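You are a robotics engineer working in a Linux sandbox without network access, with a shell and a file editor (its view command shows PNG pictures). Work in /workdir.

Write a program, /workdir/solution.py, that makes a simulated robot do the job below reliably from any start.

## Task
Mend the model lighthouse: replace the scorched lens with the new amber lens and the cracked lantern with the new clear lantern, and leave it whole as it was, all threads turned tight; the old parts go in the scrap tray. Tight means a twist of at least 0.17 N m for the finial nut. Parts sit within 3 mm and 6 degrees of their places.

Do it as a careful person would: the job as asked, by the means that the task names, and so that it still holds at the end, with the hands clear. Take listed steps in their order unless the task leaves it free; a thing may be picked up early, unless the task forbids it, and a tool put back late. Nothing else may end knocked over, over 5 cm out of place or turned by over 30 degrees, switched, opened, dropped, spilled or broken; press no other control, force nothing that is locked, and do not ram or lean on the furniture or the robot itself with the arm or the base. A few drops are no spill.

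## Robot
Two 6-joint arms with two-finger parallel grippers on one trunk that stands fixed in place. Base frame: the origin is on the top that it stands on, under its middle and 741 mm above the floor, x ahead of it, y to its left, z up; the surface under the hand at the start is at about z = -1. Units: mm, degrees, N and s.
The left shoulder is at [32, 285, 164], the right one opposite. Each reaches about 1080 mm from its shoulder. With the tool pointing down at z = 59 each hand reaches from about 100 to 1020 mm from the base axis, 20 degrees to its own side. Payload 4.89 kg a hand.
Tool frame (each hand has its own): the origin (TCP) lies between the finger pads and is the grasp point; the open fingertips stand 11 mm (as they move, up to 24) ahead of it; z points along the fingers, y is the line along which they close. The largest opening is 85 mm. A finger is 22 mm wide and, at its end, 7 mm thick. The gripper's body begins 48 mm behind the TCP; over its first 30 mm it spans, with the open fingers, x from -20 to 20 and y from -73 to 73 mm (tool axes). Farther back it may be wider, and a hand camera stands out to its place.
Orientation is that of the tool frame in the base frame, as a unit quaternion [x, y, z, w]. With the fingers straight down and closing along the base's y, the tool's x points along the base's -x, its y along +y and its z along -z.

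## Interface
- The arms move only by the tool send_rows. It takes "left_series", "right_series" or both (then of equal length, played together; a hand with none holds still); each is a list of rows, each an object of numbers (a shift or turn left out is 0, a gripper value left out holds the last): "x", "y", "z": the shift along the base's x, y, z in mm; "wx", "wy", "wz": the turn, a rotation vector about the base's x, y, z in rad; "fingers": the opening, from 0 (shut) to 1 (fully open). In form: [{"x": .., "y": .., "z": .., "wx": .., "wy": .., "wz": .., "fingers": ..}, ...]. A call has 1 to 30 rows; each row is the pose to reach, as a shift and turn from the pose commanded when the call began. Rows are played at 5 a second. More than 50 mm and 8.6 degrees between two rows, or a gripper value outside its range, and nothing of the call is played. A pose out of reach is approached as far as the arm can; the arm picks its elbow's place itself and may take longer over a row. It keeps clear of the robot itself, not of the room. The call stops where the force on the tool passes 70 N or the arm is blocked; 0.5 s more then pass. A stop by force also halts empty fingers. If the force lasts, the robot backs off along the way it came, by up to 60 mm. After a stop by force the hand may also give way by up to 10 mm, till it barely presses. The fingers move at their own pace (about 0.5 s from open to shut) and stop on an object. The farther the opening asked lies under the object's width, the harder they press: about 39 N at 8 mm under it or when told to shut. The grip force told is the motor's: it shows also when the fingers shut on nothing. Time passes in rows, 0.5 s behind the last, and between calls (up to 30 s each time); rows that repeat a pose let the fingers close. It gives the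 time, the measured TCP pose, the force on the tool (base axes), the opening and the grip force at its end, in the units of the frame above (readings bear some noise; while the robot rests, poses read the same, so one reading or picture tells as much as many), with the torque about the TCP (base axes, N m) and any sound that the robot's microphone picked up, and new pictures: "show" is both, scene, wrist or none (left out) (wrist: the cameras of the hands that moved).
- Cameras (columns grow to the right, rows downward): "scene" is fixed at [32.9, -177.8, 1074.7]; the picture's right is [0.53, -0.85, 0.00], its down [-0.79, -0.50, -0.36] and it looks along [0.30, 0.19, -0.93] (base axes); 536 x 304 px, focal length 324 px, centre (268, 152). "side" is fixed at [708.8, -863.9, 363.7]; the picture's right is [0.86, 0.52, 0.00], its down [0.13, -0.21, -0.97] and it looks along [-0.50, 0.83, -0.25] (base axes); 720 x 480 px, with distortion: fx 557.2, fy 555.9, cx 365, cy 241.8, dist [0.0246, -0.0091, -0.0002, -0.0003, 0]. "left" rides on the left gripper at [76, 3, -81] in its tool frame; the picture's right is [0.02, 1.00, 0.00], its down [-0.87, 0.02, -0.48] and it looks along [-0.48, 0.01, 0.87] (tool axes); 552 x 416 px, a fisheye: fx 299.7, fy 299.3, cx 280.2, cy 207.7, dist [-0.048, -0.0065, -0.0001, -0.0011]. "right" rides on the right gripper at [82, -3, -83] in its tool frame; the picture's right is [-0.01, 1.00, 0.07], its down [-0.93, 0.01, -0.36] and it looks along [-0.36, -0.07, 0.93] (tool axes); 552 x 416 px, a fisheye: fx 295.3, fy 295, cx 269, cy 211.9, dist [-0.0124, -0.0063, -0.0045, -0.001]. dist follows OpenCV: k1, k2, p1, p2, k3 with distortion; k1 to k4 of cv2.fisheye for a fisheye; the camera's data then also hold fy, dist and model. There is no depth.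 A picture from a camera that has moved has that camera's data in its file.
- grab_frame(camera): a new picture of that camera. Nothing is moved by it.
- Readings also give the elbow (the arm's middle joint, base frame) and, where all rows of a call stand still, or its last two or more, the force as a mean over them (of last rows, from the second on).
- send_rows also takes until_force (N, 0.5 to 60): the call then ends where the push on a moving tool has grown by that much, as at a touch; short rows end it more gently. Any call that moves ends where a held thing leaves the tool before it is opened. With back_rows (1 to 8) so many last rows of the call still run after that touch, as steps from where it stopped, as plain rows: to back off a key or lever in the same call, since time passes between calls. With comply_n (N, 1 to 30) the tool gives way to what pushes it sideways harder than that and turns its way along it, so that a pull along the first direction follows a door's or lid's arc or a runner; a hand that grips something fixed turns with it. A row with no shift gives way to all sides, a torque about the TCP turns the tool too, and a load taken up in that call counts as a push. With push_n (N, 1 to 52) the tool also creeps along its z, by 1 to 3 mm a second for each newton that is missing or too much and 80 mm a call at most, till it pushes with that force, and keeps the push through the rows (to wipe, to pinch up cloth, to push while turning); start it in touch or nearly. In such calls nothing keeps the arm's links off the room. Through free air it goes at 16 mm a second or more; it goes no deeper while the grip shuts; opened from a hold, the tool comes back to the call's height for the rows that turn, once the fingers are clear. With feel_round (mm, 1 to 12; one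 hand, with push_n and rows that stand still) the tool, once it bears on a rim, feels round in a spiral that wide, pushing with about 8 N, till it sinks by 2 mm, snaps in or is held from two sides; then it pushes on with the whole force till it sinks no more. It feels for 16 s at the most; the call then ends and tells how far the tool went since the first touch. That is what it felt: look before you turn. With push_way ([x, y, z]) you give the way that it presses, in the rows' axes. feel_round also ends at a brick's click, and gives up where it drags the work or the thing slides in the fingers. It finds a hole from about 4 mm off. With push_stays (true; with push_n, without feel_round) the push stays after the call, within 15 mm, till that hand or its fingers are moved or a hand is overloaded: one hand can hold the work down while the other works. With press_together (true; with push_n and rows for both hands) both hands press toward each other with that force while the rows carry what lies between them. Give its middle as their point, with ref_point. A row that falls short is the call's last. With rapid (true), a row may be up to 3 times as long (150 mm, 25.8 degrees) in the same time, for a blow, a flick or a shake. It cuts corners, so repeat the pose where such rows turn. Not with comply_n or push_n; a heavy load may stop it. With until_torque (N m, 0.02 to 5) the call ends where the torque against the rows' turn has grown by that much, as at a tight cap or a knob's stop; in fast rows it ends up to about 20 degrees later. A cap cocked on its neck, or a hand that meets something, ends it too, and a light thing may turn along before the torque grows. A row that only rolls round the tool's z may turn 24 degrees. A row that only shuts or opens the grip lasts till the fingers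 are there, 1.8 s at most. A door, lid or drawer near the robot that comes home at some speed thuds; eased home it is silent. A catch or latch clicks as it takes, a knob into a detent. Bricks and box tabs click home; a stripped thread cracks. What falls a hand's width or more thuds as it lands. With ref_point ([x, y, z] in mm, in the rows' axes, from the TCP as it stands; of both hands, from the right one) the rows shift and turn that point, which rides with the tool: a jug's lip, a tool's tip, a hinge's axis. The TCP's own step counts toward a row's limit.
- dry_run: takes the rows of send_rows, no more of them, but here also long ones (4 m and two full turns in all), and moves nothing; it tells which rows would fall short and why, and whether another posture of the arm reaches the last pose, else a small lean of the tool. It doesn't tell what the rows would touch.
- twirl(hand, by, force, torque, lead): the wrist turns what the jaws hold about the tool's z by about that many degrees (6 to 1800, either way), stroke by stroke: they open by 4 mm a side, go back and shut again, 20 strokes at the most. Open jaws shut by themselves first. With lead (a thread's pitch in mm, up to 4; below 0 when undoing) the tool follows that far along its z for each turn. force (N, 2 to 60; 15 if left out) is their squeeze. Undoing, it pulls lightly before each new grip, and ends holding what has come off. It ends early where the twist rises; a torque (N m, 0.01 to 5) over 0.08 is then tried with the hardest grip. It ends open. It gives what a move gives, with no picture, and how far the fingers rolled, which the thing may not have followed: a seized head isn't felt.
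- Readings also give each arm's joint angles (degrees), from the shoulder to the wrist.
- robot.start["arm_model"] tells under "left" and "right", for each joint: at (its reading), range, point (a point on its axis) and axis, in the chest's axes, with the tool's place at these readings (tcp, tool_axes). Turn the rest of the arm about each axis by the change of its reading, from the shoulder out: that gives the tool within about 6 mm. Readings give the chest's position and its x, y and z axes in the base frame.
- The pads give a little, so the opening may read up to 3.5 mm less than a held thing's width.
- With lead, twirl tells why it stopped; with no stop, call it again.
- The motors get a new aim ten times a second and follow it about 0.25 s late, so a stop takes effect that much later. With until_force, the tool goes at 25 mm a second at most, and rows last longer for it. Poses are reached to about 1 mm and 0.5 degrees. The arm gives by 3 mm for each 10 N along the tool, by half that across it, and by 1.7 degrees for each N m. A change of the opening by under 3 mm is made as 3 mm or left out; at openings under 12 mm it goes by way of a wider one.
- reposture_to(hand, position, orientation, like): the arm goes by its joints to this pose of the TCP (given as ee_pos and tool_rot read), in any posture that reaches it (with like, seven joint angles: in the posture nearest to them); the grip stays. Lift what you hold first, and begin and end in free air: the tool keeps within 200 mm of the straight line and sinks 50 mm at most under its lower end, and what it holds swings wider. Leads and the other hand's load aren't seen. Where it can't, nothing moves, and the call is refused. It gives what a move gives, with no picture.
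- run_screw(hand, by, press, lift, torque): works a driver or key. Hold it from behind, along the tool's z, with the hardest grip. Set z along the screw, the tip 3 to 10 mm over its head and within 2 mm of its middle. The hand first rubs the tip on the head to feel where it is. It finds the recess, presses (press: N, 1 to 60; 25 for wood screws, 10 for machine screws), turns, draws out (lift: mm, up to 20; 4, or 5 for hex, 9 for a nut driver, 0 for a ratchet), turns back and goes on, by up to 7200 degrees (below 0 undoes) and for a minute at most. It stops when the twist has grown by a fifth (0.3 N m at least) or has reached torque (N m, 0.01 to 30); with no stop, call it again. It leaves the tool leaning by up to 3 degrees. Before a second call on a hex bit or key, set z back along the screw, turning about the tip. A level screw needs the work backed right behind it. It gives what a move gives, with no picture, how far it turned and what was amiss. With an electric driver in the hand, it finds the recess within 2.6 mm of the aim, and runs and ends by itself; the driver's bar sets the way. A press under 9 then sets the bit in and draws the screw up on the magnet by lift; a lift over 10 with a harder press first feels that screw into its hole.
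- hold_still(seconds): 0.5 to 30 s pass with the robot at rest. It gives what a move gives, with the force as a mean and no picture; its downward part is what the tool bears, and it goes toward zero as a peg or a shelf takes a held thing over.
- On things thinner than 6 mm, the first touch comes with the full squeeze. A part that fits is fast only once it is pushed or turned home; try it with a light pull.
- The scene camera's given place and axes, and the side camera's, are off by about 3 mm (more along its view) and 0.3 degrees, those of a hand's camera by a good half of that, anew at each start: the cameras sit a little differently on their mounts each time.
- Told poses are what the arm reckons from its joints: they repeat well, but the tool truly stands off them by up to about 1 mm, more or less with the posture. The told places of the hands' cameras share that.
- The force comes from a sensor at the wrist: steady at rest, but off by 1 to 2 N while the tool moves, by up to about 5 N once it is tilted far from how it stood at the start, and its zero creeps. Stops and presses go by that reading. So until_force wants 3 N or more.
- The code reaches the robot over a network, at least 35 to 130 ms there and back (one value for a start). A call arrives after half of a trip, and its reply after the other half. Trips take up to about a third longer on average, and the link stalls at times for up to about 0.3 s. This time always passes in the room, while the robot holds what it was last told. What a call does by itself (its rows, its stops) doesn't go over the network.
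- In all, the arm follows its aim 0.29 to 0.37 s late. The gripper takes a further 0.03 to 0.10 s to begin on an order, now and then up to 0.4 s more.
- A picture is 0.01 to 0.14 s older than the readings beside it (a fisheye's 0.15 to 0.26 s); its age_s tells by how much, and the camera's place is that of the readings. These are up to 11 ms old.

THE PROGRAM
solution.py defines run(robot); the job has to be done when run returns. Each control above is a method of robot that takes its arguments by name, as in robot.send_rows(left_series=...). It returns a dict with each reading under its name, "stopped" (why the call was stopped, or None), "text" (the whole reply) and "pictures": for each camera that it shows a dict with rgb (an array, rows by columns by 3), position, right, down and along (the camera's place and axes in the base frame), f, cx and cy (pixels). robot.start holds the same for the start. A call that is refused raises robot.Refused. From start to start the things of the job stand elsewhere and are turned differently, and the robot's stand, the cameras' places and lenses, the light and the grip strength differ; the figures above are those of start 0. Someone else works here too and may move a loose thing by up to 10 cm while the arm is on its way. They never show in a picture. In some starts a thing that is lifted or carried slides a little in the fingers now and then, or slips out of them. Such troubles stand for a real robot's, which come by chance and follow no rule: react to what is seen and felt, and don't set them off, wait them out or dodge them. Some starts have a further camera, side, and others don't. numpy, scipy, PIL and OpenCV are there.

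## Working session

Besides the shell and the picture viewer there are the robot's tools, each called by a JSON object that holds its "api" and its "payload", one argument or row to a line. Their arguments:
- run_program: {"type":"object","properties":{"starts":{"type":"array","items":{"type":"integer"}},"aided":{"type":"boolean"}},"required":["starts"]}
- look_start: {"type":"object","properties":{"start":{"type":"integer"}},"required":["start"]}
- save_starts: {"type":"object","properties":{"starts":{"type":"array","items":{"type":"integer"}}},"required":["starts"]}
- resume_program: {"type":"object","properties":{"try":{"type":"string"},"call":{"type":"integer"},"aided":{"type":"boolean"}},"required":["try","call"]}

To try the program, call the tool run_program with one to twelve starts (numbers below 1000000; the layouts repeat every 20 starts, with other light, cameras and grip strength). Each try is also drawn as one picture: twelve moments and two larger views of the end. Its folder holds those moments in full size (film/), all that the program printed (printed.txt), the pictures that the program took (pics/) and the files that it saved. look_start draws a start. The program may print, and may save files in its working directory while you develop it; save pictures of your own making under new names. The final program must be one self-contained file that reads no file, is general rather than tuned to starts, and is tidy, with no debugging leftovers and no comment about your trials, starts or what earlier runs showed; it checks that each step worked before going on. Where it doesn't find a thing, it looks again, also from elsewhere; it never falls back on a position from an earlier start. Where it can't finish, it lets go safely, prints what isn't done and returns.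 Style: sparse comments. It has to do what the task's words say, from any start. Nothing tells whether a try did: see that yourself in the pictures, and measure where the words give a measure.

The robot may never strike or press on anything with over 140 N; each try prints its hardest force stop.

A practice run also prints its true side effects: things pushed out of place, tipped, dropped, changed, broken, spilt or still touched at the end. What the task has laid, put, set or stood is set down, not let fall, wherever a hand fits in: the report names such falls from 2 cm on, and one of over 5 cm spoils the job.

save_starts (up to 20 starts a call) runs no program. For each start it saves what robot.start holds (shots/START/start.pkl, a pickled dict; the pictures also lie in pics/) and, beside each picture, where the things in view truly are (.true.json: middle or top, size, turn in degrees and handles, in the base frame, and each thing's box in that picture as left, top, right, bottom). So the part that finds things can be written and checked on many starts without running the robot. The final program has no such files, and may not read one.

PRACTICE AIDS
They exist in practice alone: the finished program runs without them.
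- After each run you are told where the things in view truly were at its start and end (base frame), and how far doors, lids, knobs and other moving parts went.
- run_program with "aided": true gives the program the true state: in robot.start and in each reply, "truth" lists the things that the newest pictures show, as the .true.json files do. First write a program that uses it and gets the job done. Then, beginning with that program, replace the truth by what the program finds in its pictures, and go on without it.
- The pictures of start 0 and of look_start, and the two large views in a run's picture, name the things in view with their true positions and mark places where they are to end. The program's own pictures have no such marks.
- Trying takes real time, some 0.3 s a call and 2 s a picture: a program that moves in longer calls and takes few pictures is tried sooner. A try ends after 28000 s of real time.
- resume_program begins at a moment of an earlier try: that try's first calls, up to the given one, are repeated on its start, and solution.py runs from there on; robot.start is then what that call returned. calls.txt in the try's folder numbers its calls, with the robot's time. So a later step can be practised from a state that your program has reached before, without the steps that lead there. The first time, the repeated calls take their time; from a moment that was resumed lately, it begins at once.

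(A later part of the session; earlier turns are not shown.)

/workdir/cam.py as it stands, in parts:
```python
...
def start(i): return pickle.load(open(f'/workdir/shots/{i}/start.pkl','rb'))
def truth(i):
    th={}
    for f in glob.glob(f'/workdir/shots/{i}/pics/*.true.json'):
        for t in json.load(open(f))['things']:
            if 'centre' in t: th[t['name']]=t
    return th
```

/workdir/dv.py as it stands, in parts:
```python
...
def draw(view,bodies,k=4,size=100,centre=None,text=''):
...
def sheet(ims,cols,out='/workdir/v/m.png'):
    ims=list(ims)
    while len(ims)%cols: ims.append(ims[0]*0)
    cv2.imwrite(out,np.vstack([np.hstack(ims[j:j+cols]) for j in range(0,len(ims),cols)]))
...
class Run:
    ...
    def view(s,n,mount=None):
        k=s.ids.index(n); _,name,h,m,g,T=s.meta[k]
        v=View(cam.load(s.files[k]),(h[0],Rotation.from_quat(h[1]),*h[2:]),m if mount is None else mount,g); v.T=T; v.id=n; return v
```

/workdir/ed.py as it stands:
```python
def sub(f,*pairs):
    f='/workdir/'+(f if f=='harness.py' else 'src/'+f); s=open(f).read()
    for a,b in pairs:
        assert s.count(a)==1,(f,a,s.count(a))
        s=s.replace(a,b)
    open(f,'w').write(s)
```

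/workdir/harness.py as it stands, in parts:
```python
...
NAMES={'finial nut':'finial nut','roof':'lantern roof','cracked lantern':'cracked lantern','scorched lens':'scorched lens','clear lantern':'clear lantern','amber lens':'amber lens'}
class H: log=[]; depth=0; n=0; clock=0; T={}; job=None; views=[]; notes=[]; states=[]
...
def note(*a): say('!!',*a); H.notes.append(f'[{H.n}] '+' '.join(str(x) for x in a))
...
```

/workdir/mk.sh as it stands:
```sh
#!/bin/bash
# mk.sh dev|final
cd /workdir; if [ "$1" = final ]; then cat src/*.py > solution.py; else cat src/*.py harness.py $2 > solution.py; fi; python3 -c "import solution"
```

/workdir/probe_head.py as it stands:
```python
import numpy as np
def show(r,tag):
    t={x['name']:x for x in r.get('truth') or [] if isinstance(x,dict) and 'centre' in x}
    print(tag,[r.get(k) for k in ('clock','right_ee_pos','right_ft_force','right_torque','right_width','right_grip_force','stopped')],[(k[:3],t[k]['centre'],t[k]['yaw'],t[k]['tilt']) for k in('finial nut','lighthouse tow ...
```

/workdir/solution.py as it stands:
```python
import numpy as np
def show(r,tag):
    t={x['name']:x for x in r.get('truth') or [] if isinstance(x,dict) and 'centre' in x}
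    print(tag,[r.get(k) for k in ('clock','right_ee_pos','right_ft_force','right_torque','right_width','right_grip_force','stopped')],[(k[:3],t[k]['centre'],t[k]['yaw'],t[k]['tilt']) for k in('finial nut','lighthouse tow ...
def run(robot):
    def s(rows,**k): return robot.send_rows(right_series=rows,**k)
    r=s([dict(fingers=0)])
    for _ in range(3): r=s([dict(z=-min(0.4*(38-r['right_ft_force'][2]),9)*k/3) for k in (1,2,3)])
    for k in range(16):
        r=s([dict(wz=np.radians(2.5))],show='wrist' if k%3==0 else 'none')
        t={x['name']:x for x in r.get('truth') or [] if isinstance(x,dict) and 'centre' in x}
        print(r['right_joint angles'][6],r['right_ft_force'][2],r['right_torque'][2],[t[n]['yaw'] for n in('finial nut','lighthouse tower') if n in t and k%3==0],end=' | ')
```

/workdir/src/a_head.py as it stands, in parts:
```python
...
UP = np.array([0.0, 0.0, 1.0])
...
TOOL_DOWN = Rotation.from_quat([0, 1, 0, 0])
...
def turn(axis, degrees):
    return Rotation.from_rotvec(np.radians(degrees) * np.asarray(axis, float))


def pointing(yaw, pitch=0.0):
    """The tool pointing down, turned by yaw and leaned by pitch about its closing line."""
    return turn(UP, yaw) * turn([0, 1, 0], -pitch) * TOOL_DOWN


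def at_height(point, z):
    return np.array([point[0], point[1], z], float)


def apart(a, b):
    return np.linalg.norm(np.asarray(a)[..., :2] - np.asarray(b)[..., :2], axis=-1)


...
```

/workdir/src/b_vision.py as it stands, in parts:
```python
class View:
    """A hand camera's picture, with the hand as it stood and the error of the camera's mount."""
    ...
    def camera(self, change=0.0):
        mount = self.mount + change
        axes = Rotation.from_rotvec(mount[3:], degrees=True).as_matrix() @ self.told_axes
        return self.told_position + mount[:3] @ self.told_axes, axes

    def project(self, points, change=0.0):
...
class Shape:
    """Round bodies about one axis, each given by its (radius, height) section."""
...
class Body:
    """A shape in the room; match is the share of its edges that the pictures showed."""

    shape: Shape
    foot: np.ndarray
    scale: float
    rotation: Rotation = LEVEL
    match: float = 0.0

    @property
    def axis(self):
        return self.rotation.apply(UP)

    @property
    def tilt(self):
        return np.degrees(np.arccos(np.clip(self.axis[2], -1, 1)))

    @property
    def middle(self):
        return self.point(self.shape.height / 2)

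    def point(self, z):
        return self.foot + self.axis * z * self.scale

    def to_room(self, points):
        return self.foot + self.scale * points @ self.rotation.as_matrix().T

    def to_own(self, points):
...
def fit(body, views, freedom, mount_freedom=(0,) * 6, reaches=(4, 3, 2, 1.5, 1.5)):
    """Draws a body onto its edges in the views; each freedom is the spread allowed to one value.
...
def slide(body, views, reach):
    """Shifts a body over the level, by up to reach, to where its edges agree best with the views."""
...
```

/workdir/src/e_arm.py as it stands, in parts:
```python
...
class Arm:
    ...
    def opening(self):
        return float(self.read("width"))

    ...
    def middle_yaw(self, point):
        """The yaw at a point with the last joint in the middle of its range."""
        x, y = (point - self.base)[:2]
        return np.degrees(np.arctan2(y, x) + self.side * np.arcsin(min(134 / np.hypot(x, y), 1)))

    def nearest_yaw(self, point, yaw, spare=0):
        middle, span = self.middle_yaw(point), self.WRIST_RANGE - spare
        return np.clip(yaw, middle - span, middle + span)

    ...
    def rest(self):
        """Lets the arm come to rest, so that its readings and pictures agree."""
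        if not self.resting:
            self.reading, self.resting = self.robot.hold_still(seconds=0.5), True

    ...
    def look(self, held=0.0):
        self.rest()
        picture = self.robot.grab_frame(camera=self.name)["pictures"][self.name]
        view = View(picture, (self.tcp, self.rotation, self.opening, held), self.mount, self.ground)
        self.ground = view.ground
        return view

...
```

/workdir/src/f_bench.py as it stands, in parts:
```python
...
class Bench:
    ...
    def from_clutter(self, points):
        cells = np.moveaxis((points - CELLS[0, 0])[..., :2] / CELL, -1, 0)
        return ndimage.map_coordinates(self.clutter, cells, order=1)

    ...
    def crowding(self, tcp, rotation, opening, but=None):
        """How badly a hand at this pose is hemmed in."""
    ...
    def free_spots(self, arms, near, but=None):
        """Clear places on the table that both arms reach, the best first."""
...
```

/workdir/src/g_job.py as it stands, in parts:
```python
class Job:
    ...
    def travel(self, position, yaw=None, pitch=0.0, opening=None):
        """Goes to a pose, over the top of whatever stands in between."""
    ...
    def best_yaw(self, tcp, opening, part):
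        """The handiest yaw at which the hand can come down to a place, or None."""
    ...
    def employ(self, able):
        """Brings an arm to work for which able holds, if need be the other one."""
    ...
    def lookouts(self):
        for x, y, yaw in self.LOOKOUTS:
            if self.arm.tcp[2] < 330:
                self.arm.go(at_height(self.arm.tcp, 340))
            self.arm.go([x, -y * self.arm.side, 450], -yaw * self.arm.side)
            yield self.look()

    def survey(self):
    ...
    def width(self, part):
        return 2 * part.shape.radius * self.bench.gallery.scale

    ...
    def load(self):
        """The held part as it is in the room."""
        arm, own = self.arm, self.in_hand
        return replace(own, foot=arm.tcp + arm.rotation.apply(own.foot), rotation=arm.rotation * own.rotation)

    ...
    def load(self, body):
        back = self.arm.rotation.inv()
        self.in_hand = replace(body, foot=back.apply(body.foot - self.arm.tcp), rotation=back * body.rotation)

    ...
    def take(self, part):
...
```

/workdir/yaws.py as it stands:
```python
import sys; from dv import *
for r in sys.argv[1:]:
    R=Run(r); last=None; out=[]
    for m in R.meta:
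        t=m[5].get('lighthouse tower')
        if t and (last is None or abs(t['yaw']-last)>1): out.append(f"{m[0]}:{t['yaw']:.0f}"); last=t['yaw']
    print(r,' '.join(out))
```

```bash
cd /workdir
python3 - <<'E'
from dv import *
ims=[]
T=Shape([[(0,0),(56,0),(56,8),(48,16),(33,16),(24,90),(0,90)]])
for r in('027_start21','027_start34'):
    R=Run(r)
    v=R.view(R.ids[0]); t=None
    import json
    f=R.dir+'/pics/000_side.png'
    if os.path.exists(f):
        p=cam.load(f); sv=View(p,(np.array([0,0,2000.]),TOOL_DOWN,85,0),np.zeros(6),v.ground)
        t=R.meta[1][5]['lighthouse tower']; b=Body(T,np.array([*t['centre'][:2],t['foot_top_z'][0]+2.5]),1.0)
        ims.append(draw(sv,[],k=3,size=130,centre=sv.project(b.point(80))))
    for n in R.ids[0],R.ids[2]:
        v=R.view(n,R.meta[-1][3]); t=v.T['lighthouse tower']; print(t)
        b=Body(T,np.array([*t['centre'][:2],t['foot_top_z'][0]+2.5]),1.0)
        ims.append(draw(v,[],k=3,size=130,centre=v.project(b.point(60))))
sheet(ims[:3],3)
E
```

```text
{'name': 'lighthouse tower', 'centre': [367.0, 8.0, 79.0], 'size': [124.0, 104.0, 166.0], 'yaw': -49.0, 'tilt': 0, 'foot_top_z': [-4.0, 162.0], 'n': 6}
{'name': 'lighthouse tower', 'centre': [367.0, 8.0, 79.0], 'size': [124.0, 104.0, 166.0], 'yaw': -49.0, 'tilt': 0, 'foot_top_z': [-4.0, 162.0], 'n': 12}
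{'name': 'lighthouse tower', 'centre': [339.0, 92.0, 68.0], 'size': [117.0, 97.0, 156.0], 'yaw': -80.0, 'tilt': 0, 'foot_top_z': [-10.0, 146.0], 'n': 6}
{'name': 'lighthouse tower', 'centre': [339.0, 92.0, 68.0], 'size': [117.0, 97.0, 156.0], 'yaw': -80.0, 'tilt': 0, 'foot_top_z': [-10.0, 146.0], 'n': 12}
```

View /workdir/v/m.png

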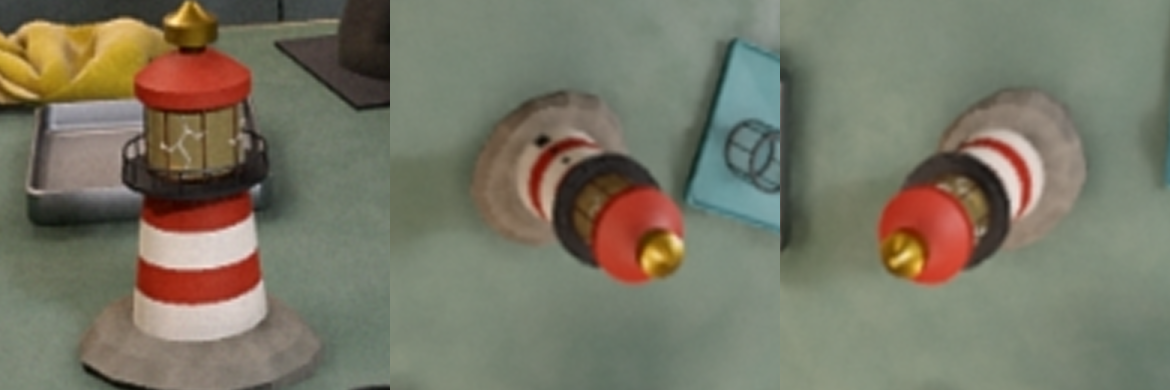

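```bash
cd /workdir && cat probe_head.py > solution.py; cat >> solution.py <<'E'
def run(robot):
    def s(rows,**k): return robot.send_rows(right_series=rows,**k)
    def press(f):
        r=s([dict()])
        for _ in range(3):
            if abs(f-r['right_ft_force'][2])>1.5: r=s([dict(z=-min(0.4*(f-r['right_ft_force'][2]),9)*k/3) for k in (1,2,3)])
    def go(tag,deg,n,**k):
        r=s([dict(wz=np.radians(-deg)*j/n) for j in range(1,n+1)],show='wrist',**k)
        t={x['name']:x for x in r['truth'] if isinstance(x,dict) and 'centre' in x}
        print(tag,r['right_ft_force'],r['right_torque'][2],'rel',(t['finial nut']['yaw']-t['lighthouse tower']['yaw'])%360,'tower',t['lighthouse tower']['yaw'],t['lighthouse tower']['centre'][:2],r.get('heard',''))
    s([dict(fingers=0)]); press(38); go('undo',-15,3)
    press(17); go('slow17',20,20); go('slow17',15,15); go('fast17',23,1); go('fast17',23,1); go('rapid17',25,1,rapid=True)
    press(26); go('slow26',10,10); go('fast26',23,1)
    press(36); go('slow36',10,10); go('slow36',10,10)
E
```

```text
(no output)
```

{"api": "resume_program", "payload": {
  "try": "027_start41",
  "call": 407,
  "aided": true
}}

```text
start 41: the program ran to its end; ended at 599 s after 22 calls; force stops 0; side effects: lh finial is still touched; picture: runs/033_start41/film.png
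truly, at the start (base frame, mm): lighthouse tower middle [367.0, 8.0, 79.0], turned -49.0 degrees; amber lens middle [346.0, 240.0, 13.0], turned 144.0 degrees; clear lantern middle [335.0, 171.0, 19.0], turned 170.0 degrees; lantern roof middle [367.0, 7.0, 140.0], turned -49.0 degrees; finial nut middle [367.0, 7.0, 163.0], turned -49.0 degrees; cracked lantern middle [367.0, 7.0, 111.0], turned -49.0 degrees; scrap tray top [328.0, -255.0, 0.0], turned -103.0 degrees; book middle [605.0, 92.0, 96.0], turned -167.0 degrees; red t-shirt middle [496.0, 451.0, 37.0], its own corners (two of the hem, then the upper outer ends) [[505.0, 524.0, 2.0], [511.0, 437.0, 2.0], [391.0, 446.0, 1.0], [583.0, 496.0, 1.0]], the middle of its top edge [417.0, 386.0, 5.0], 16% lying open; spares tray middle [331.0, 214.0, 1.0], turned -99.0 degrees; shirt basket middle [488.0, 455.0, 26.0], turned 174.0 degrees; pen pot middle [589.0, -92.0, 45.0], turned 100.0 degrees
truly, at the end (base frame, mm): lighthouse tower middle [374.0, 12.0, 79.0], turned 168.0 degrees; amber lens middle [374.0, 12.0, 112.0], turned -21.0 degrees; clear lantern middle [373.0, 13.0, 111.0], turned 4.0 degrees; lantern roof middle [373.0, 13.0, 140.0], turned 141.0 degrees; finial nut middle [374.0, 13.0, 163.0], turned -35.0 degrees; scorched lens middle [343.0, -307.0, 13.0], turned -121.0 degrees; cracked lantern middle [353.0, -227.0, 19.0], turned -18.0 degrees; scrap tray top [328.0, -255.0, 0.0], turned -103.0 degrees; book middle [605.0, 92.0, 96.0], turned -167.0 degrees; spares tray middle [331.0, 214.0, 1.0], turned -99.0 degrees; pen pot middle [589.0, -92.0, 45.0], turned 100.0 degrees; scrap tray middle [328.0, -255.0, 8.0], turned -103.0 degrees
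undo [-1.1, 0.4, 37.8] -0.08 rel 175.0 tower -54.0 [368.0, 10.0] 
slow17 [-0.3, -0.9, 19.4] 0.17 rel 163.0 tower -61.0 [367.0, 10.0] 
slow17 [-1.4, 0.1, 20.1] 0.16 rel 163.0 tower -76.0 [368.0, 11.0] 
fast17 [1.3, -0.2, 20.9] 0.19 rel 162.0 tower -98.0 [369.0, 11.0] 
fast17 [0.4, 0.5, 19.5] 0.21 rel 161.0 tower -120.0 [370.0, 12.0] 
rapid17 [0.2, -0.5, 20.0] 0.21 rel 161.0 tower -145.0 [370.0, 12.0] 
slow26 [-1.7, -0.6, 24.5] 0.21 rel 160.0 tower -154.0 [371.0, 13.0] 
fast26 [0.2, 0.5, 25.2] 0.23 rel 160.0 tower -177.0 [372.0, 12.0] 
slow36 [-0.2, -0.4, 35.5] 0.25 rel 157.0 tower 177.0 [373.0, 13.0] 
slow36 [-0.3, 1.7, 34.9] 0.24 rel 157.0 tower 168.0 [374.0, 12.0]
```

```bash
cd /workdir
cat > x_drops.py <<'E'

def _run(robot):
    job=Job(robot); job.survey(); b=job.bench
    rng=np.random.default_rng(int(abs(robot.start['pictures']['right']['f'])*100))
    def where(part):
        return np.array(H.T[NAMES[part.name]]['centre'],float)
    for part in b.parts:
        job.employ(job.reaches_scrap)
        try: job.take(part)
        except Trouble: continue
        arm=job.arm
        goal={0:next(b.free_spots(job.arms,b.gallery.foot,part)),1:b.scrap.centre,2:b.gallery.foot}[b.parts.index(part)//2]
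        if part is b.roof: goal=b.gallery.foot+turn(UP,60).apply(at_height(goal-b.gallery.foot,0))
        z=b.table+240; arm.go(at_height(arm.tcp,z))
        d=at_height(goal-arm.tcp,0); n=int(np.linalg.norm(d)/40)+1; k=rng.integers(0,max(n-1,1))
        rows=[dict(x=d[0]*(j+1)/n,y=d[1]*(j+1)/n,**({'fingers':(job.width(part)+14)/85} if j>=k else {})) for j in range(n)]
        arm.reading=robot.send_rows(**{arm.name+'_series':rows}); arm.resting=False; job.held=None
        arm.reading=robot.hold_still(seconds=4)
        n0=H.n
        for v,_ in zip(job.lookouts(),range(3)):
            if _==2: break
        t=H.T[NAMES[part.name]]
        note(part.name,'k',k,n,'at',t['centre'],'tilt',t['tilt'],'from tower %.0f'%apart(where(part),b.gallery.foot),'seen' if t['n']>n0 else 'UNSEEN')
        p=where(part); part.body=Body(part.shape,p-10*UP,1.0)
        if t['n']>n0 and apart(p,arm.base)>280 and b.from_clutter(p[None])[0]>40:
            tcp=p+110*UP; yaw=job.best_yaw(tcp-20*UP,arm.opening,part)
            if yaw is None or b.crowding(tcp,pointing(yaw),arm.opening,part)>12: continue
            job.travel(tcp,yaw); job.look()
            arm.go(tcp+130*UP); arm.go(arm.tcp,arm.nearest_yaw(tcp,yaw+(90 if yaw<arm.middle_yaw(tcp) else -90))); job.look()
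E
./mk.sh dev x_drops.py
```

```text
(no output)
```

{"api": "run_program", "payload": {
  "starts": [45,47,51,53,56,58],
  "aided": true
}}

```text
start 45: the program ran to its end; ended at 409 s after 307 calls; force stops 0; side effects: lh old lantern was dropped, not set down; lh old lens was dropped, not set down; lh finial was dropped, not set down; picture: runs/034_start45/film.png
truly, at the start (base frame, mm): lighthouse tower middle [345.0, -16.0, 75.0], turned -93.0 degrees; amber lens middle [354.0, 281.0, 8.0], turned 106.0 degrees; clear lantern middle [382.0, 171.0, 14.0], turned -127.0 degrees; lantern roof middle [344.0, -16.0, 137.0], turned -93.0 degrees; finial nut middle [344.0, -16.0, 159.0], turned -93.0 degrees; cracked lantern middle [344.0, -16.0, 107.0], turned -93.0 degrees; scrap tray top [400.0, -222.0, -5.0], turned -96.0 degrees; small spray bottle middle [567.0, 278.0, 104.0], turned -21.0 degrees; red t-shirt middle [474.0, 482.0, 32.0], its own corners (two of the hem, then the upper outer ends) [[473.0, 556.0, -3.0], [491.0, 471.0, -3.0], [371.0, 464.0, -4.0], [555.0, 538.0, -4.0]], the middle of its top edge [404.0, 408.0, 0.0], 16% lying open; spares tray middle [366.0, 229.0, -3.0], turned -91.0 degrees; shirt basket middle [465.0, 486.0, 20.0], turned -178.0 degrees; scrap tray middle [400.0, -222.0, 4.0], turned -96.0 degrees
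truly, at the end (base frame, mm): lighthouse tower middle [345.0, -16.0, 75.0], turned -92.0 degrees; amber lens middle [357.0, 290.0, 7.0], turned 144.0 degrees; clear lantern middle [366.0, 97.0, 10.0], turned -129.0 degrees; lantern roof middle [191.0, -161.0, 2.0], turned -48.0 degrees; finial nut middle [202.0, -117.0, 4.0], turned 116.0 degrees; cracked lantern middle [399.0, -206.0, 19.0], turned -161.0 degrees; scrap tray top [400.0, -222.0, -5.0], turned -96.0 degrees; spares tray middle [366.0, 229.0, -3.0], turned -91.0 degrees; small spray bottle middle [567.0, 278.0, 104.0], turned -21.0 degrees; red t-shirt middle [474.0, 482.0, 32.0], its own corners (two of the hem, then the upper outer ends) [[473.0, 556.0, -3.0], [491.0, 471.0, -3.0], [371.0, 464.0, -4.0], [555.0, 538.0, -4.0]], the middle of its top edge [404.0, 408.0, 0.0], 16% lying open; shirt basket middle [465.0, 486.0, 20.0], turned -178.0 degrees
[63] loosen -0.16@20 -0.13@20 -0.09@20 -0.07@19 -0.05@25 -0.02@30
[103] {'heard': 'thud'}
[114] finial nut k 1 4 at [204.0, -122.0, 4.0] tilt 90 from tower 175 seen
[142] {'heard': 'thud'}
[153] roof k 1 4 at [191.0, -161.0, 2.0] tilt 180 from tower 211 seen
[178] {'heard': 'thud'}
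[189] cracked lantern k 4 6 at [399.0, -206.0, 19.0] tilt 90 from tower 197 seen
[213] {'heard': 'thud'}
[224] scorched lens k 2 6 at [367.0, -101.0, 4.0] tilt 0 from tower 87 seen
[250] {'heard': 'thud'}
[261] clear lantern k 2 5 at [366.0, 97.0, 10.0] tilt 0 from tower 116 seen
[287] {'heard': 'thud'}
[298] amber lens k 4 8 at [357.0, 290.0, 7.0] tilt 90 from tower 308 seen
cpu 4

start 47: the program ran to its end; ended at 408 s after 310 calls; force stops 0; side effects: lh old lens was dropped, not set down; lh old lantern was dropped, not set down; lh lantern was dropped, not set down; picture: runs/034_start47/film.png
truly, at the start (base frame, mm): lighthouse tower middle [307.0, 53.0, 79.0], turned -133.0 degrees; amber lens middle [280.0, 329.0, 14.0], turned -142.0 degrees; clear lantern middle [295.0, 271.0, 20.0], turned -136.0 degrees; lantern roof middle [306.0, 53.0, 139.0], turned -133.0 degrees; finial nut middle [306.0, 53.0, 161.0], turned -133.0 degrees; cracked lantern middle [306.0, 53.0, 111.0], turned -133.0 degrees; scrap tray top [360.0, -200.0, 1.0], turned -79.0 degrees; book middle [593.0, 126.0, 97.0], turned -166.0 degrees; scrap tray middle [360.0, -200.0, 10.0], turned -79.0 degrees; red t-shirt middle [408.0, 517.0, 39.0], its own corners (two of the hem, then the upper outer ends) [[402.0, 591.0, 3.0], [426.0, 507.0, 3.0], [306.0, 492.0, 2.0], [484.0, 579.0, 2.0]], the middle of its top edge [344.0, 438.0, 6.0], 16% lying open; shirt basket middle [399.0, 520.0, 26.0], turned -174.0 degrees; polishing cloth middle [462.0, -403.0, 15.0], its own corners [[542.0, -415.0, -2.0], [552.0, -340.0, 10.0], [354.0, -412.0, -2.0], [446.0, -520.0, -2.0]], 29% lying open
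truly, at the end (base frame, mm): lighthouse tower middle [307.0, 53.0, 79.0], turned -133.0 degrees; amber lens middle [279.0, 303.0, 13.0], turned -176.0 degrees; clear lantern middle [295.0, 268.0, 20.0], turned -142.0 degrees; lantern roof middle [303.0, 143.0, 7.0], turned -73.0 degrees; finial nut middle [379.0, 98.0, 9.0], turned 10.0 degrees; scorched lens middle [307.0, 54.0, 111.0], turned -146.0 degrees; cracked lantern middle [269.0, -65.0, 21.0], turned 162.0 degrees; scrap tray top [360.0, -200.0, 1.0], turned -79.0 degrees; spares tray middle [300.0, 287.0, 3.0], turned -86.0 degrees; red t-shirt middle [408.0, 517.0, 39.0], its own corners (two of the hem, then the upper outer ends) [[402.0, 591.0, 3.0], [426.0, 507.0, 3.0], [306.0, 492.0, 2.0], [484.0, 579.0, 2.0]], the middle of its top edge [344.0, 438.0, 6.0], 16% lying open; shirt basket middle [399.0, 520.0, 26.0], turned -174.0 degrees; book middle [593.0, 126.0, 97.0], turned -166.0 degrees; stall tray middle [234.0, 411.0, -159.0], turned -84.0 degrees
[64] loosen -0.18@20 -0.14@19 -0.10@20 -0.08@19 -0.04@24 -0.02@29
[110] {'heard': 'thud'}
[121] finial nut k 2 4 at [374.0, 96.0, 9.0] tilt 0 from tower 80 seen
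[145] {'heard': 'thud'}
[156] roof k 1 4 at [303.0, 143.0, 7.0] tilt 0 from tower 90 seen
[180] {'heard': 'thud'}
[191] cracked lantern k 2 7 at [269.0, -65.0, 21.0] tilt 90 from tower 124 seen
[228] scorched lens k 0 7 at [307.0, 54.0, 111.0] tilt 0 from tower 1 seen
[254] {'heard': 'thud'}
[265] clear lantern k 0 6 at [295.0, 269.0, 20.0] tilt 0 from tower 216 seen
[290] {'heard': 'thud'}
[301] amber lens k 0 7 at [279.0, 303.0, 13.0] tilt 90 from tower 251 seen
cpu 4

start 51: the program ran to its end; ended at 237 s after 180 calls; force stops 0; side effects: the hand isn't clear of lh lens; lh finial was dropped, not set down; picture: runs/034_start51/film.png
truly, at the start (base frame, mm): lighthouse tower middle [301.0, 1.0, 79.0], turned -74.0 degrees; amber lens middle [269.0, 210.0, 15.0], turned 151.0 degrees; clear lantern middle [276.0, 160.0, 21.0], turned 31.0 degrees; lantern roof middle [300.0, 1.0, 139.0], turned -74.0 degrees; finial nut middle [300.0, 1.0, 160.0], turned -74.0 degrees; cracked lantern middle [300.0, 1.0, 110.0], turned -74.0 degrees; scrap tray top [276.0, -234.0, 3.0], turned -120.0 degrees; water jug middle [533.0, 132.0, 104.0], turned -117.0 degrees; book middle [581.0, -317.0, 98.0], turned 87.0 degrees; red t-shirt middle [370.0, 421.0, 40.0], its own corners (two of the hem, then the upper outer ends) [[365.0, 495.0, 4.0], [387.0, 411.0, 4.0], [268.0, 398.0, 4.0], [447.0, 482.0, 4.0]], the middle of its top edge [305.0, 343.0, 7.0], 16% lying open; shirt basket middle [361.0, 424.0, 29.0], turned -175.0 degrees; spares tray middle [266.0, 183.0, 4.0], turned -75.0 degrees; scrap tray middle [276.0, -234.0, 12.0], turned -120.0 degrees
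truly, at the end (base frame, mm): lighthouse tower middle [301.0, 1.0, 79.0], turned -71.0 degrees; amber lens middle [269.0, 210.0, 15.0], turned 151.0 degrees; clear lantern middle [276.0, 160.0, 21.0], turned 31.0 degrees; lantern roof middle [300.0, 0.0, 139.0], turned -73.0 degrees; finial nut middle [301.0, 0.0, 166.0], turned 109.0 degrees; cracked lantern middle [301.0, 0.0, 110.0], turned -72.0 degrees; scrap tray top [276.0, -234.0, 3.0], turned -120.0 degrees; spares tray middle [266.0, 183.0, 4.0], turned -75.0 degrees; red t-shirt middle [370.0, 421.0, 40.0], its own corners (two of the hem, then the upper outer ends) [[365.0, 495.0, 4.0], [387.0, 411.0, 4.0], [268.0, 398.0, 4.0], [447.0, 482.0, 4.0]], the middle of its top edge [305.0, 343.0, 7.0], 16% lying open; shirt basket middle [361.0, 424.0, 29.0], turned -175.0 degrees; water jug middle [533.0, 132.0, 104.0], turned -117.0 degrees; scrap tray middle [276.0, -234.0, 12.0], turned -120.0 degrees
[64] loosen -0.14@20 -0.14@20 -0.07@19 -0.08@19 -0.03@24 0.00@30
[121] finial nut k 0 4 at [301.0, 1.0, 166.0] tilt 0 from tower 1 seen
[144] TROUBLE in lift_off : the roof did not come off the rod
[159] TROUBLE in take_off : the cracked lantern is not on the tower
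[162] TROUBLE in take_off : the scorched lens is not on the tower
[171] TROUBLE in pick_up : the clear lantern has moved
[180] TROUBLE in pick_up : the amber lens has moved
cpu 5

start 53: the program ran to its end; ended at 377 s after 286 calls; force stops 0; side effects: lh old lantern was dropped, not set down; lh lens was dropped, not set down; picture: runs/034_start53/film.png
truly, at the start (base frame, mm): lighthouse tower middle [315.0, 18.0, 77.0], turned -122.0 degrees; amber lens middle [324.0, 235.0, 14.0], turned -47.0 degrees; clear lantern middle [310.0, 144.0, 20.0], turned 4.0 degrees; lantern roof middle [315.0, 18.0, 135.0], turned -122.0 degrees; finial nut middle [315.0, 18.0, 156.0], turned -122.0 degrees; cracked lantern middle [315.0, 18.0, 107.0], turned -122.0 degrees; scrap tray top [332.0, -275.0, 3.0], turned -117.0 degrees; water jug middle [537.0, 220.0, 103.0], turned -6.0 degrees; scrap tray middle [332.0, -275.0, 11.0], turned -117.0 degrees; polishing cloth middle [423.0, -472.0, 16.0], its own corners [[502.0, -489.0, -1.0], [516.0, -414.0, 11.0], [314.0, -475.0, -1.0], [399.0, -588.0, -1.0]], 29% lying open; red t-shirt middle [424.0, 450.0, 40.0], its own corners (two of the hem, then the upper outer ends) [[422.0, 524.0, 4.0], [441.0, 439.0, 4.0], [321.0, 431.0, 3.0], [504.0, 507.0, 3.0]], the middle of its top edge [356.0, 375.0, 7.0], 16% lying open
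truly, at the end (base frame, mm): lighthouse tower middle [314.0, 18.0, 77.0], turned 141.0 degrees; amber lens middle [322.0, 190.0, 14.0], turned -47.0 degrees; clear lantern middle [304.0, 145.0, 20.0], turned 4.0 degrees; lantern roof middle [417.0, 33.0, 8.0], turned 112.0 degrees; finial nut middle [238.0, 50.0, 10.0], turned 93.0 degrees; scorched lens middle [315.0, 19.0, 108.0], turned 141.0 degrees; cracked lantern middle [315.0, 18.0, 107.0], turned 139.0 degrees; scrap tray top [332.0, -275.0, 3.0], turned -117.0 degrees; spares tray middle [308.0, 202.0, 4.0], turned -88.0 degrees; water jug middle [537.0, 220.0, 103.0], turned -6.0 degrees; red t-shirt middle [424.0, 450.0, 40.0], its own corners (two of the hem, then the upper outer ends) [[422.0, 524.0, 4.0], [441.0, 439.0, 4.0], [321.0, 431.0, 3.0], [504.0, 507.0, 3.0]], the middle of its top edge [356.0, 375.0, 7.0], 16% lying open; shirt basket middle [415.0, 453.0, 27.0], turned -178.0 degrees
[62] loosen -0.14@20 -0.12@20 -0.10@20 -0.07@19 -0.02@24
[114] {'heard': 'thud'}
[125] finial nut k 2 4 at [238.0, 50.0, 10.0] tilt 0 from tower 83 seen
[149] {'heard': 'thud'}
[160] roof k 2 4 at [417.0, 33.0, 8.0] tilt 0 from tower 103 seen
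[184] {'heard': 'thud'}
[195] cracked lantern k 0 8 at [315.0, 18.0, 107.0] tilt 0 from tower 0 seen
[211] TROUBLE in lower_round : the fingers met something beside the scorched lens
[229] {'heard': 'thud'}
[240] clear lantern k 0 4 at [304.0, 145.0, 20.0] tilt 0 from tower 127 seen
[266] {'heard': 'thud'}
[277] amber lens k 1 6 at [322.0, 190.0, 14.0] tilt 0 from tower 172 seen
cpu 4

start 56: the program ran to its end; ended at 413 s after 307 calls; force stops 0; side effects: lh finial on the floor; lh old lens was dropped, not set down; lh old lantern was dropped, not set down; lh roof was dropped, not set down; picture: runs/034_start56/film.png
truly, at the start (base frame, mm): lighthouse tower middle [344.0, -37.0, 73.0], turned -86.0 degrees; amber lens middle [330.0, 251.0, 8.0], turned 169.0 degrees; clear lantern middle [309.0, 189.0, 14.0], turned 180.0 degrees; lantern roof middle [343.0, -37.0, 133.0], turned -86.0 degrees; finial nut middle [343.0, -37.0, 155.0], turned -86.0 degrees; cracked lantern middle [343.0, -37.0, 104.0], turned -86.0 degrees; scrap tray top [265.0, -241.0, -4.0], turned -108.0 degrees; book middle [534.0, 118.0, 92.0], turned -143.0 degrees; red t-shirt middle [469.0, 437.0, 33.0], its own corners (two of the hem, then the upper outer ends) [[478.0, 510.0, -3.0], [484.0, 423.0, -3.0], [365.0, 433.0, -3.0], [557.0, 482.0, -3.0]], the middle of its top edge [391.0, 374.0, 0.0], 16% lying open; spares tray middle [311.0, 208.0, -3.0], turned -98.0 degrees; shirt basket middle [461.0, 442.0, 21.0], turned 174.0 degrees
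truly, at the end (base frame, mm): lighthouse tower middle [341.0, -37.0, 73.0], turned -65.0 degrees; amber lens middle [280.0, 149.0, 8.0], turned 45.0 degrees; clear lantern middle [167.0, -102.0, 15.0], turned -140.0 degrees; lantern roof middle [271.0, -87.0, 2.0], turned -147.0 degrees; finial nut middle [-12.0, -75.0, -736.0], turned -19.0 degrees; scorched lens middle [322.0, -121.0, 4.0], turned -57.0 degrees; cracked lantern middle [261.0, -299.0, 19.0], turned 18.0 degrees; scrap tray top [265.0, -241.0, -4.0], turned -108.0 degrees; spares tray middle [311.0, 208.0, -3.0], turned -98.0 degrees; book middle [534.0, 118.0, 92.0], turned -143.0 degrees; red t-shirt middle [469.0, 437.0, 33.0], its own corners (two of the hem, then the upper outer ends) [[478.0, 510.0, -3.0], [484.0, 423.0, -3.0], [365.0, 433.0, -3.0], [557.0, 482.0, -3.0]], the middle of its top edge [391.0, 374.0, 0.0], 16% lying open; shirt basket middle [461.0, 442.0, 21.0], turned 174.0 degrees
[65] loosen -0.16@20 -0.15@20 -0.09@20 -0.09@20 -0.04@25
[125] {'heard': 'thud'}
[136] finial nut k 1 4 at [-12.0, -75.0, -736.0] tilt 90 from tower 357 seen
[151] {'heard': 'thud'}
[162] roof k 0 4 at [271.0, -87.0, 2.0] tilt 0 from tower 86 seen
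[187] {'heard': 'thud'}
[198] cracked lantern k 4 6 at [261.0, -299.0, 19.0] tilt 90 from tower 273 seen
[213] {'heard': 'thud'}
[224] scorched lens k 3 6 at [322.0, -121.0, 4.0] tilt 90 from tower 85 seen
[250] {'heard': 'thud'}
[261] clear lantern k 2 6 at [167.0, -102.0, 15.0] tilt 90 from tower 185 seen
[287] {'heard': 'thud'}
[298] amber lens k 3 8 at [280.0, 149.0, 8.0] tilt 90 from tower 196 seen
cpu 4

start 58: the program ran to its end; ended at 236 s after 185 calls; force stops 0; side effects: the hand isn't clear of lh lens; lh finial was dropped, not set down; picture: runs/034_start58/film.png
truly, at the start (base frame, mm): lighthouse tower middle [303.0, 31.0, 76.0], turned -62.0 degrees; amber lens middle [370.0, 257.0, 11.0], turned 56.0 degrees; clear lantern middle [340.0, 162.0, 17.0], turned -98.0 degrees; lantern roof middle [302.0, 30.0, 136.0], turned -62.0 degrees; finial nut middle [302.0, 31.0, 158.0], turned -62.0 degrees; cracked lantern middle [302.0, 30.0, 107.0], turned -62.0 degrees; scrap tray top [389.0, -235.0, -2.0], turned -59.0 degrees; thick bleach bottle middle [597.0, 159.0, 127.0], turned 16.0 degrees; red t-shirt middle [473.0, 460.0, 36.0], its own corners (two of the hem, then the upper outer ends) [[479.0, 534.0, 0.0], [488.0, 447.0, 0.0], [368.0, 453.0, 0.0], [558.0, 508.0, 0.0]], the middle of its top edge [396.0, 393.0, 3.0], 16% lying open; spares tray middle [347.0, 212.0, 0.0], turned -103.0 degrees; cleaner bottle middle [588.0, -470.0, 120.0], turned 161.0 degrees; shirt basket middle [464.0, 465.0, 27.0], turned 176.0 degrees; scrap tray middle [389.0, -235.0, 6.0], turned -59.0 degrees
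truly, at the end (base frame, mm): lighthouse tower middle [302.0, 31.0, 76.0], turned -61.0 degrees; amber lens middle [370.0, 257.0, 11.0], turned 56.0 degrees; clear lantern middle [340.0, 162.0, 17.0], turned -98.0 degrees; lantern roof middle [302.0, 30.0, 136.0], turned -61.0 degrees; finial nut middle [302.0, 30.0, 165.0], turned 110.0 degrees; cracked lantern middle [302.0, 29.0, 107.0], turned -61.0 degrees; scrap tray top [389.0, -235.0, -2.0], turned -59.0 degrees; spares tray middle [347.0, 212.0, 0.0], turned -103.0 degrees; red t-shirt middle [473.0, 460.0, 36.0], its own corners (two of the hem, then the upper outer ends) [[479.0, 534.0, 0.0], [488.0, 447.0, 0.0], [368.0, 453.0, 0.0], [558.0, 508.0, 0.0]], the middle of its top edge [396.0, 393.0, 3.0], 16% lying open; shirt basket middle [464.0, 465.0, 27.0], turned 176.0 degrees; thick bleach bottle middle [597.0, 159.0, 127.0], turned 16.0 degrees; pen pot middle [229.0, 502.0, 43.0], turned 122.0 degrees
[65] loosen -0.22@21 -0.20@20 -0.17@20 -0.13@20 -0.09@25 -0.04@30
[131] finial nut k 0 4 at [302.0, 31.0, 165.0] tilt 0 from tower 1 seen
[151] TROUBLE in lift_off : the roof did not come off the rod
[164] TROUBLE in take_off : the cracked lantern is not on the tower
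[167] TROUBLE in take_off : the scorched lens is not on the tower
[176] TROUBLE in pick_up : the clear lantern has moved
[185] TROUBLE in pick_up : the amber lens has moved
cpu 4
```

```bash
cd /workdir
for d in runs/034*; do echo $d $(grep -m1 -A1 'shut_on finial' $d/log.txt | grep -o ' w .*' ); awk -v d=$d '/> [rl] 1 /{ if ($2-t>3.2 && $1>55) print $0 } {if($3==">")t=$2}' $d/log.txt | cut -c1-170; done; python3 yaws.py 034_start53 034_start56;  awk '$1>=62 && $1<=112' runs/034_start53/log.txt | grep ">" | sed 's/  */ /g' | cut -c1-120 | tail -42 | head -32
```

```text
runs/034_start45 w 25.2 g 65.7
runs/034_start47 w 25.0 g 55.8
runs/034_start51 w 24.8 g 97.7
runs/034_start53 w 24.1 g 43.7
  74   96.7       > r 1  [314.7, 17.9, 171.9] j7 -167.9 F [-0.7, -0.8, -1.9] Tz 0.02 w 36.7 g 0.0  
runs/034_start56 w 25.0 g 60.1
runs/034_start58 w 24.8 g 46.1
034_start53 7:-122 110:141
034_start56 6:-86 121:-65
 64 68.8 > r 1 [314.8, 17.7, 174.8] j7 -167.8 F [0.2, -0.6, -0.4] Tz -0.02 w 36.0 g 0.0 
 65 72.5 > r 15 [314.9, 17.8, 171.9] j7 167.7 F [0.2, -0.3, -0.5] Tz 0.0 w 36.0 g 0.1 
 67 74.7 > r 1 [314.8, 17.7, 172.1] j7 167.6 F [-0.6, -0.1, -0.1] Tz -0.01 w 24.1 g 43.9 
 68 78.9 > r 15 {'push_n': 6} [314.8, 17.7, 172.9] j7 -168.0 F [-1.5, -2.1, 7.0] Tz -0.01 w 24.1 g 44.0 
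 69 80.5 > r 1 [314.8, 17.7, 172.9] j7 -168.1 F [0.0, -0.6, -0.2] Tz -0.01 w 36.0 g 0.1 
 70 84.2 > r 15 [314.9, 17.5, 173.1] j7 168.2 F [0.0, -0.4, 0.1] Tz 0.0 w 36.0 g 0.1 
 72 86.4 > r 1 [314.7, 17.7, 173.3] j7 168.2 F [-1.6, -0.3, 0.9] Tz 0.0 w 24.1 g 43.7 
 73 90.5 > r 15 {'push_n': 6} [314.7, 17.8, 174.3] j7 -167.8 F [-1.8, -1.9, 7.6] Tz -0.01 w 24.1 g 43.8 
 74 96.7 > r 1 [314.7, 17.9, 171.9] j7 -167.9 F [-0.7, -0.8, -1.9] Tz 0.02 w 36.7 g 0.0 
 75 101.2 > r 15 [314.5, 18.1, 176.1] j7 167.9 F [-2.1, 1.7, -1.9] Tz -0.03 w 35.7 g 1.1 
 77 103.4 > r 1 [314.9, 18.1, 177.1] j7 167.8 F [-2.8, 1.6, 1.7] Tz -0.04 w 24.5 g 44.3 
 78 107.6 > r 15 {'push_n': 6} [316.2, 18.3, 176.6] j7 -167.5 F [2.9, 1.1, 4.2] Tz -0.01 w 24.1 g 44.8 
 79 109.5 > r 1 [316.3, 18.5, 176.5] j7 -167.7 F [0.6, -0.4, -0.4] Tz 0.02 w 36.0 g 0.0 
 80 113.3 > r 15 [314.9, 17.8, 174.9] j7 167.7 F [0.5, 0.1, -0.1] Tz 0.01 w 36.0 g 0.1 
 82 115.3 > r 1 [314.9, 18.0, 174.9] j7 167.9 F [0.3, 0.1, -0.3] Tz 0.01 w 36.0 g 0.1 
 83 116.2 > r 1 [314.8, 17.9, 174.9] j7 167.8 F [0.0, 0.2, -0.5] Tz 0.03 w 36.0 g 0.0 
 84 117.3 > r 1 [314.6, 17.8, 175.2] j7 167.9 F [2.4, -1.8, -0.1] Tz -0.02 w 24.1 g 43.9 
 85 121.5 > r 15 {'push_n': 6} [314.3, 16.3, 176.3] j7 -167.9 F [-0.4, -6.5, 8.3] Tz -0.02 w 24.1 g 43.4 
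 86 123.5 > r 1 [314.3, 15.9, 176.1] j7 -168.1 F [-0.2, -0.6, 0.3] Tz 0.0 w 35.7 g 0.1 
 87 127.3 > r 15 [313.9, 17.6, 175.5] j7 168.0 F [0.5, -0.7, -0.1] Tz 0.0 w 35.7 g 0.0 
 89 129.3 > r 1 [315.2, 18.1, 175.5] j7 167.9 F [0.0, -1.1, -0.6] Tz 0.0 w 35.7 g 0.2 
 90 130.2 > r 1 [314.1, 17.5, 175.5] j7 168.0 F [0.3, -0.3, -0.4] Tz -0.01 w 35.7 g 0.0 
 91 131.3 > r 1 [314.6, 16.9, 176.1] j7 167.9 F [1.4, -2.6, 1.5] Tz -0.01 w 24.1 g 43.8 
 92 135.5 > r 15 {'push_n': 6} [314.2, 17.5, 176.8] j7 -167.7 F [-0.1, -2.8, 6.6] Tz -0.03 w 24.1 g 43.9 
 93 136.5 > r 1 [314.3, 17.4, 176.8] j7 -167.9 F [0.7, -0.4, -0.5] Tz 0.01 w 24.1 g 44.0 
 94 137.4 > r 1 [314.3, 17.4, 176.8] j7 -167.9 F [0.8, 0.4, -3.4] Tz 0.0 w 24.1 g 43.7 
 95 138.5 > r 1 [314.3, 17.5, 178.3] j7 -167.9 F [0.2, -0.1, -1.2] Tz 0.0 w 36.0 g 0.1 
 96 142.2 > r 15 [314.4, 17.2, 178.8] j7 167.9 F [0.0, -0.5, -0.3] Tz 0.0 w 36.0 g 0.0 
 98 144.2 > r 1 [314.9, 18.4, 179.0] j7 168.1 F [0.1, 0.6, 0.0] Tz -0.02 w 36.0 g 0.0 
 99 145.2 > r 1 [314.9, 18.4, 179.0] j7 168.1 F [-0.1, 0.5, 0.0] Tz -0.01 w 36.0 g 0.0 
 100 146.1 > r 1 [313.8, 17.7, 178.6] j7 167.8 F [-0.5, 0.0, -0.1] Tz -0.02 w 36.0 g 0.1 
 101 147.0 > r 1 [313.9, 17.8, 178.7] j7 167.9 F [-0.4, -0.2, -0.3] Tz -0.01 w 36.0 g 0.0 
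```

```bash
cd /workdir
python3 - <<'E'
from ed import sub
sub('b_vision.py',('''    def point(self, z):
        return self.foot + self.axis * z * self.scale
''','''    @property
    def bottom(self):
        r, z = np.vstack(self.shape.sections).T
        return self.foot[2] + self.scale * (z * self.axis[2] - r * np.hypot(*self.axis[:2])).min()

    def point(self, z):
        return self.foot + self.axis * z * self.scale

    def resting_on(self, place):
        return replace(self, foot=self.foot + place - at_height(self.middle, self.bottom))
'''),('''    @property
    def middle(self):''','''    @property
    def heading(self):
        return np.degrees(np.arctan2(self.axis[1], self.axis[0]))

    @property
    def middle(self):'''))
sub('a_head.py',('''def pointing(yaw, pitch=0.0):
    """The tool pointing down, turned by yaw and leaned by pitch about its closing line."""
    return turn(UP, yaw) * turn([0, 1, 0], -pitch) * TOOL_DOWN
''','''def leaning(heading, tilt):
    return turn(UP, heading) * turn([0, 1, 0], tilt)


def pointing(yaw, pitch=0.0):
    """The tool pointing down, turned by yaw and leaned by pitch toward its camera."""
    return leaning(yaw, -pitch) * TOOL_DOWN
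'''))
E
cat > t5.py <<'E'
from dv import *
import time
N={'finial nut':(NUT,(0,44,90,141)),'lantern roof':(ROOF,(0,149,180)),'cracked lantern':(OLD_LANTERN,(0,90)),'scorched lens':(LENS,(0,90)),'clear lantern':(LANTERN,(0,90)),'amber lens':(LENS,(0,90))}
def samples():
    for r in('034_start45','034_start47','034_start53','034_start56'):
        R=Run(r)
        for k,m in enumerate(R.meta[:-1]):
            for n,t in m[5].items():
                if n in N and np.linalg.norm(m[2][0]-t['centre']-110*UP)<12 and abs(R.meta[k+1][2][0][2]-m[2][0][2]-130)<5:
                    tw=[x[5]['lighthouse tower'] for x in R.meta if 'lighthouse tower' in x[5]][0]
                    yield R,k,n,t,tw
if __name__=='__main__':
  ims=[]
  for R,k,n,t,tw in samples():
    vs=[R.view(R.ids[k+1]),R.view(R.ids[k])]; shape,rests=N[n]; sc=tw['size'][2]/168
    b=Body(shape,np.zeros(3),sc,leaning(0,t['tilt'])); z=t['centre'][2]+1.5-(b.middle[2]-b.bottom)
    place=at_height(np.add(t['centre'],[5,-6,0]),z); t0=time.time(); res=[]
    for tilt in rests:
        c=[slide(Body(shape,place,sc,leaning(h,tilt)).resting_on(place),vs,18) for h in (range(0,360,20) if tilt%180 else [0])]
        c=sorted(c,key=lambda b:-b.match)[:3]
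        res.append((c[0].match,max((fit(b,vs,(3,3,1.5,*((6,2) if tilt%180 else (0,0)),0.3))[0] for b in c),key=lambda b:b.match)))
    best=max(res,key=lambda x:x[1].match)[1]
    print(R.dir[-2:],n,t['tilt'],' '.join(f'{b.tilt:.0f}:{s:.2f}/{b.match:.2f}' for s,b in res),'err',best.middle-t['centre'],'%.1fs'%(time.time()-t0))
    ims.append(draw(vs[1],[best],k=1.8,size=100))
  sheet(ims,7)
E
python3 t5.py
```

```text
45 finial nut 90 0:0.40/0.47 44:0.40/0.44 91:0.31/0.85 141:0.39/0.45 err [-0.44 -0.31  0.79] 0.9s
45 lantern roof 180 0:0.63/0.39 149:0.62/0.46 180:0.77/0.75 err [-0.72  0.27  0.48] 0.4s
45 cracked lantern 90 0:0.29/0.33 93:0.35/0.45 err [-3.52 -1.86  1.04] 0.4s
45 scorched lens 0 0:0.61/0.90 91:0.31/0.45 err [ 0.23 -0.44  0.62] 0.3s
45 clear lantern 0 0:0.41/0.55 90:0.15/0.39 err [-0.72 -0.48  1.67] 0.5s
45 amber lens 90 0:0.36/0.36 90:0.58/0.89 err [ 0.24 -0.38  1.77] 0.3s
47 finial nut 0 0:0.65/0.91 44:0.51/0.68 90:0.26/0.55 141:0.43/0.59 err [-0.08 -0.18  0.97] 0.9s
47 lantern roof 0 0:0.81/0.89 149:0.51/0.38 180:0.58/0.33 err [0.15 0.5  1.28] 0.5s
47 cracked lantern 90 0:0.31/0.37 87:0.38/0.50 err [-1.37  0.15  1.4 ] 0.4s
47 scorched lens 0 0:0.53/0.83 90:0.31/0.42 err [-0.57 -0.12  0.91] 0.3s
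47 clear lantern 0 0:0.55/0.73 89:0.21/0.35 err [-0.09 -0.36 -0.48] 0.6s
47 amber lens 90 0:0.37/0.42 90:0.55/0.72 err [ 0.15 -0.3   0.53] 0.3s
53 finial nut 0 0:0.57/0.88 44:0.45/0.61 90:0.25/0.51 141:0.38/0.55 err [-0.14 -0.39  1.01] 1.0s
53 lantern roof 0 0:0.74/0.86 148:0.45/0.38 180:0.52/0.34 err [ 0.18 -0.06  1.33] 0.5s
53 cracked lantern 0 0:0.51/0.73 90:0.28/0.33 err [-0.07 -0.07  0.18] 0.5s
53 scorched lens 0 0:0.48/0.77 91:0.29/0.44 err [-0.29 -0.56  0.88] 0.4s
53 clear lantern 0 0:0.54/0.66 90:0.19/0.32 err [ 0.16 -0.55 -0.13] 0.6s
53 amber lens 0 0:0.74/0.78 90:0.40/0.32 err [-0.36 -0.52  1.18] 0.4s
56 lantern roof 0 0:0.79/0.86 148:0.50/0.35 180:0.58/0.31 err [-0.39 -0.12  1.12] 0.4s
56 scorched lens 90 0:0.30/0.40 90:0.44/0.77 err [-0.75 -0.35  0.49] 0.3s
56 clear lantern 90 0:0.29/0.34 90:0.22/0.42 err [ 1.72 -1.54  1.25] 0.5s
56 amber lens 90 0:0.33/0.35 90:0.53/0.77 err [-1.13  0.56  1.06] 0.3s
```

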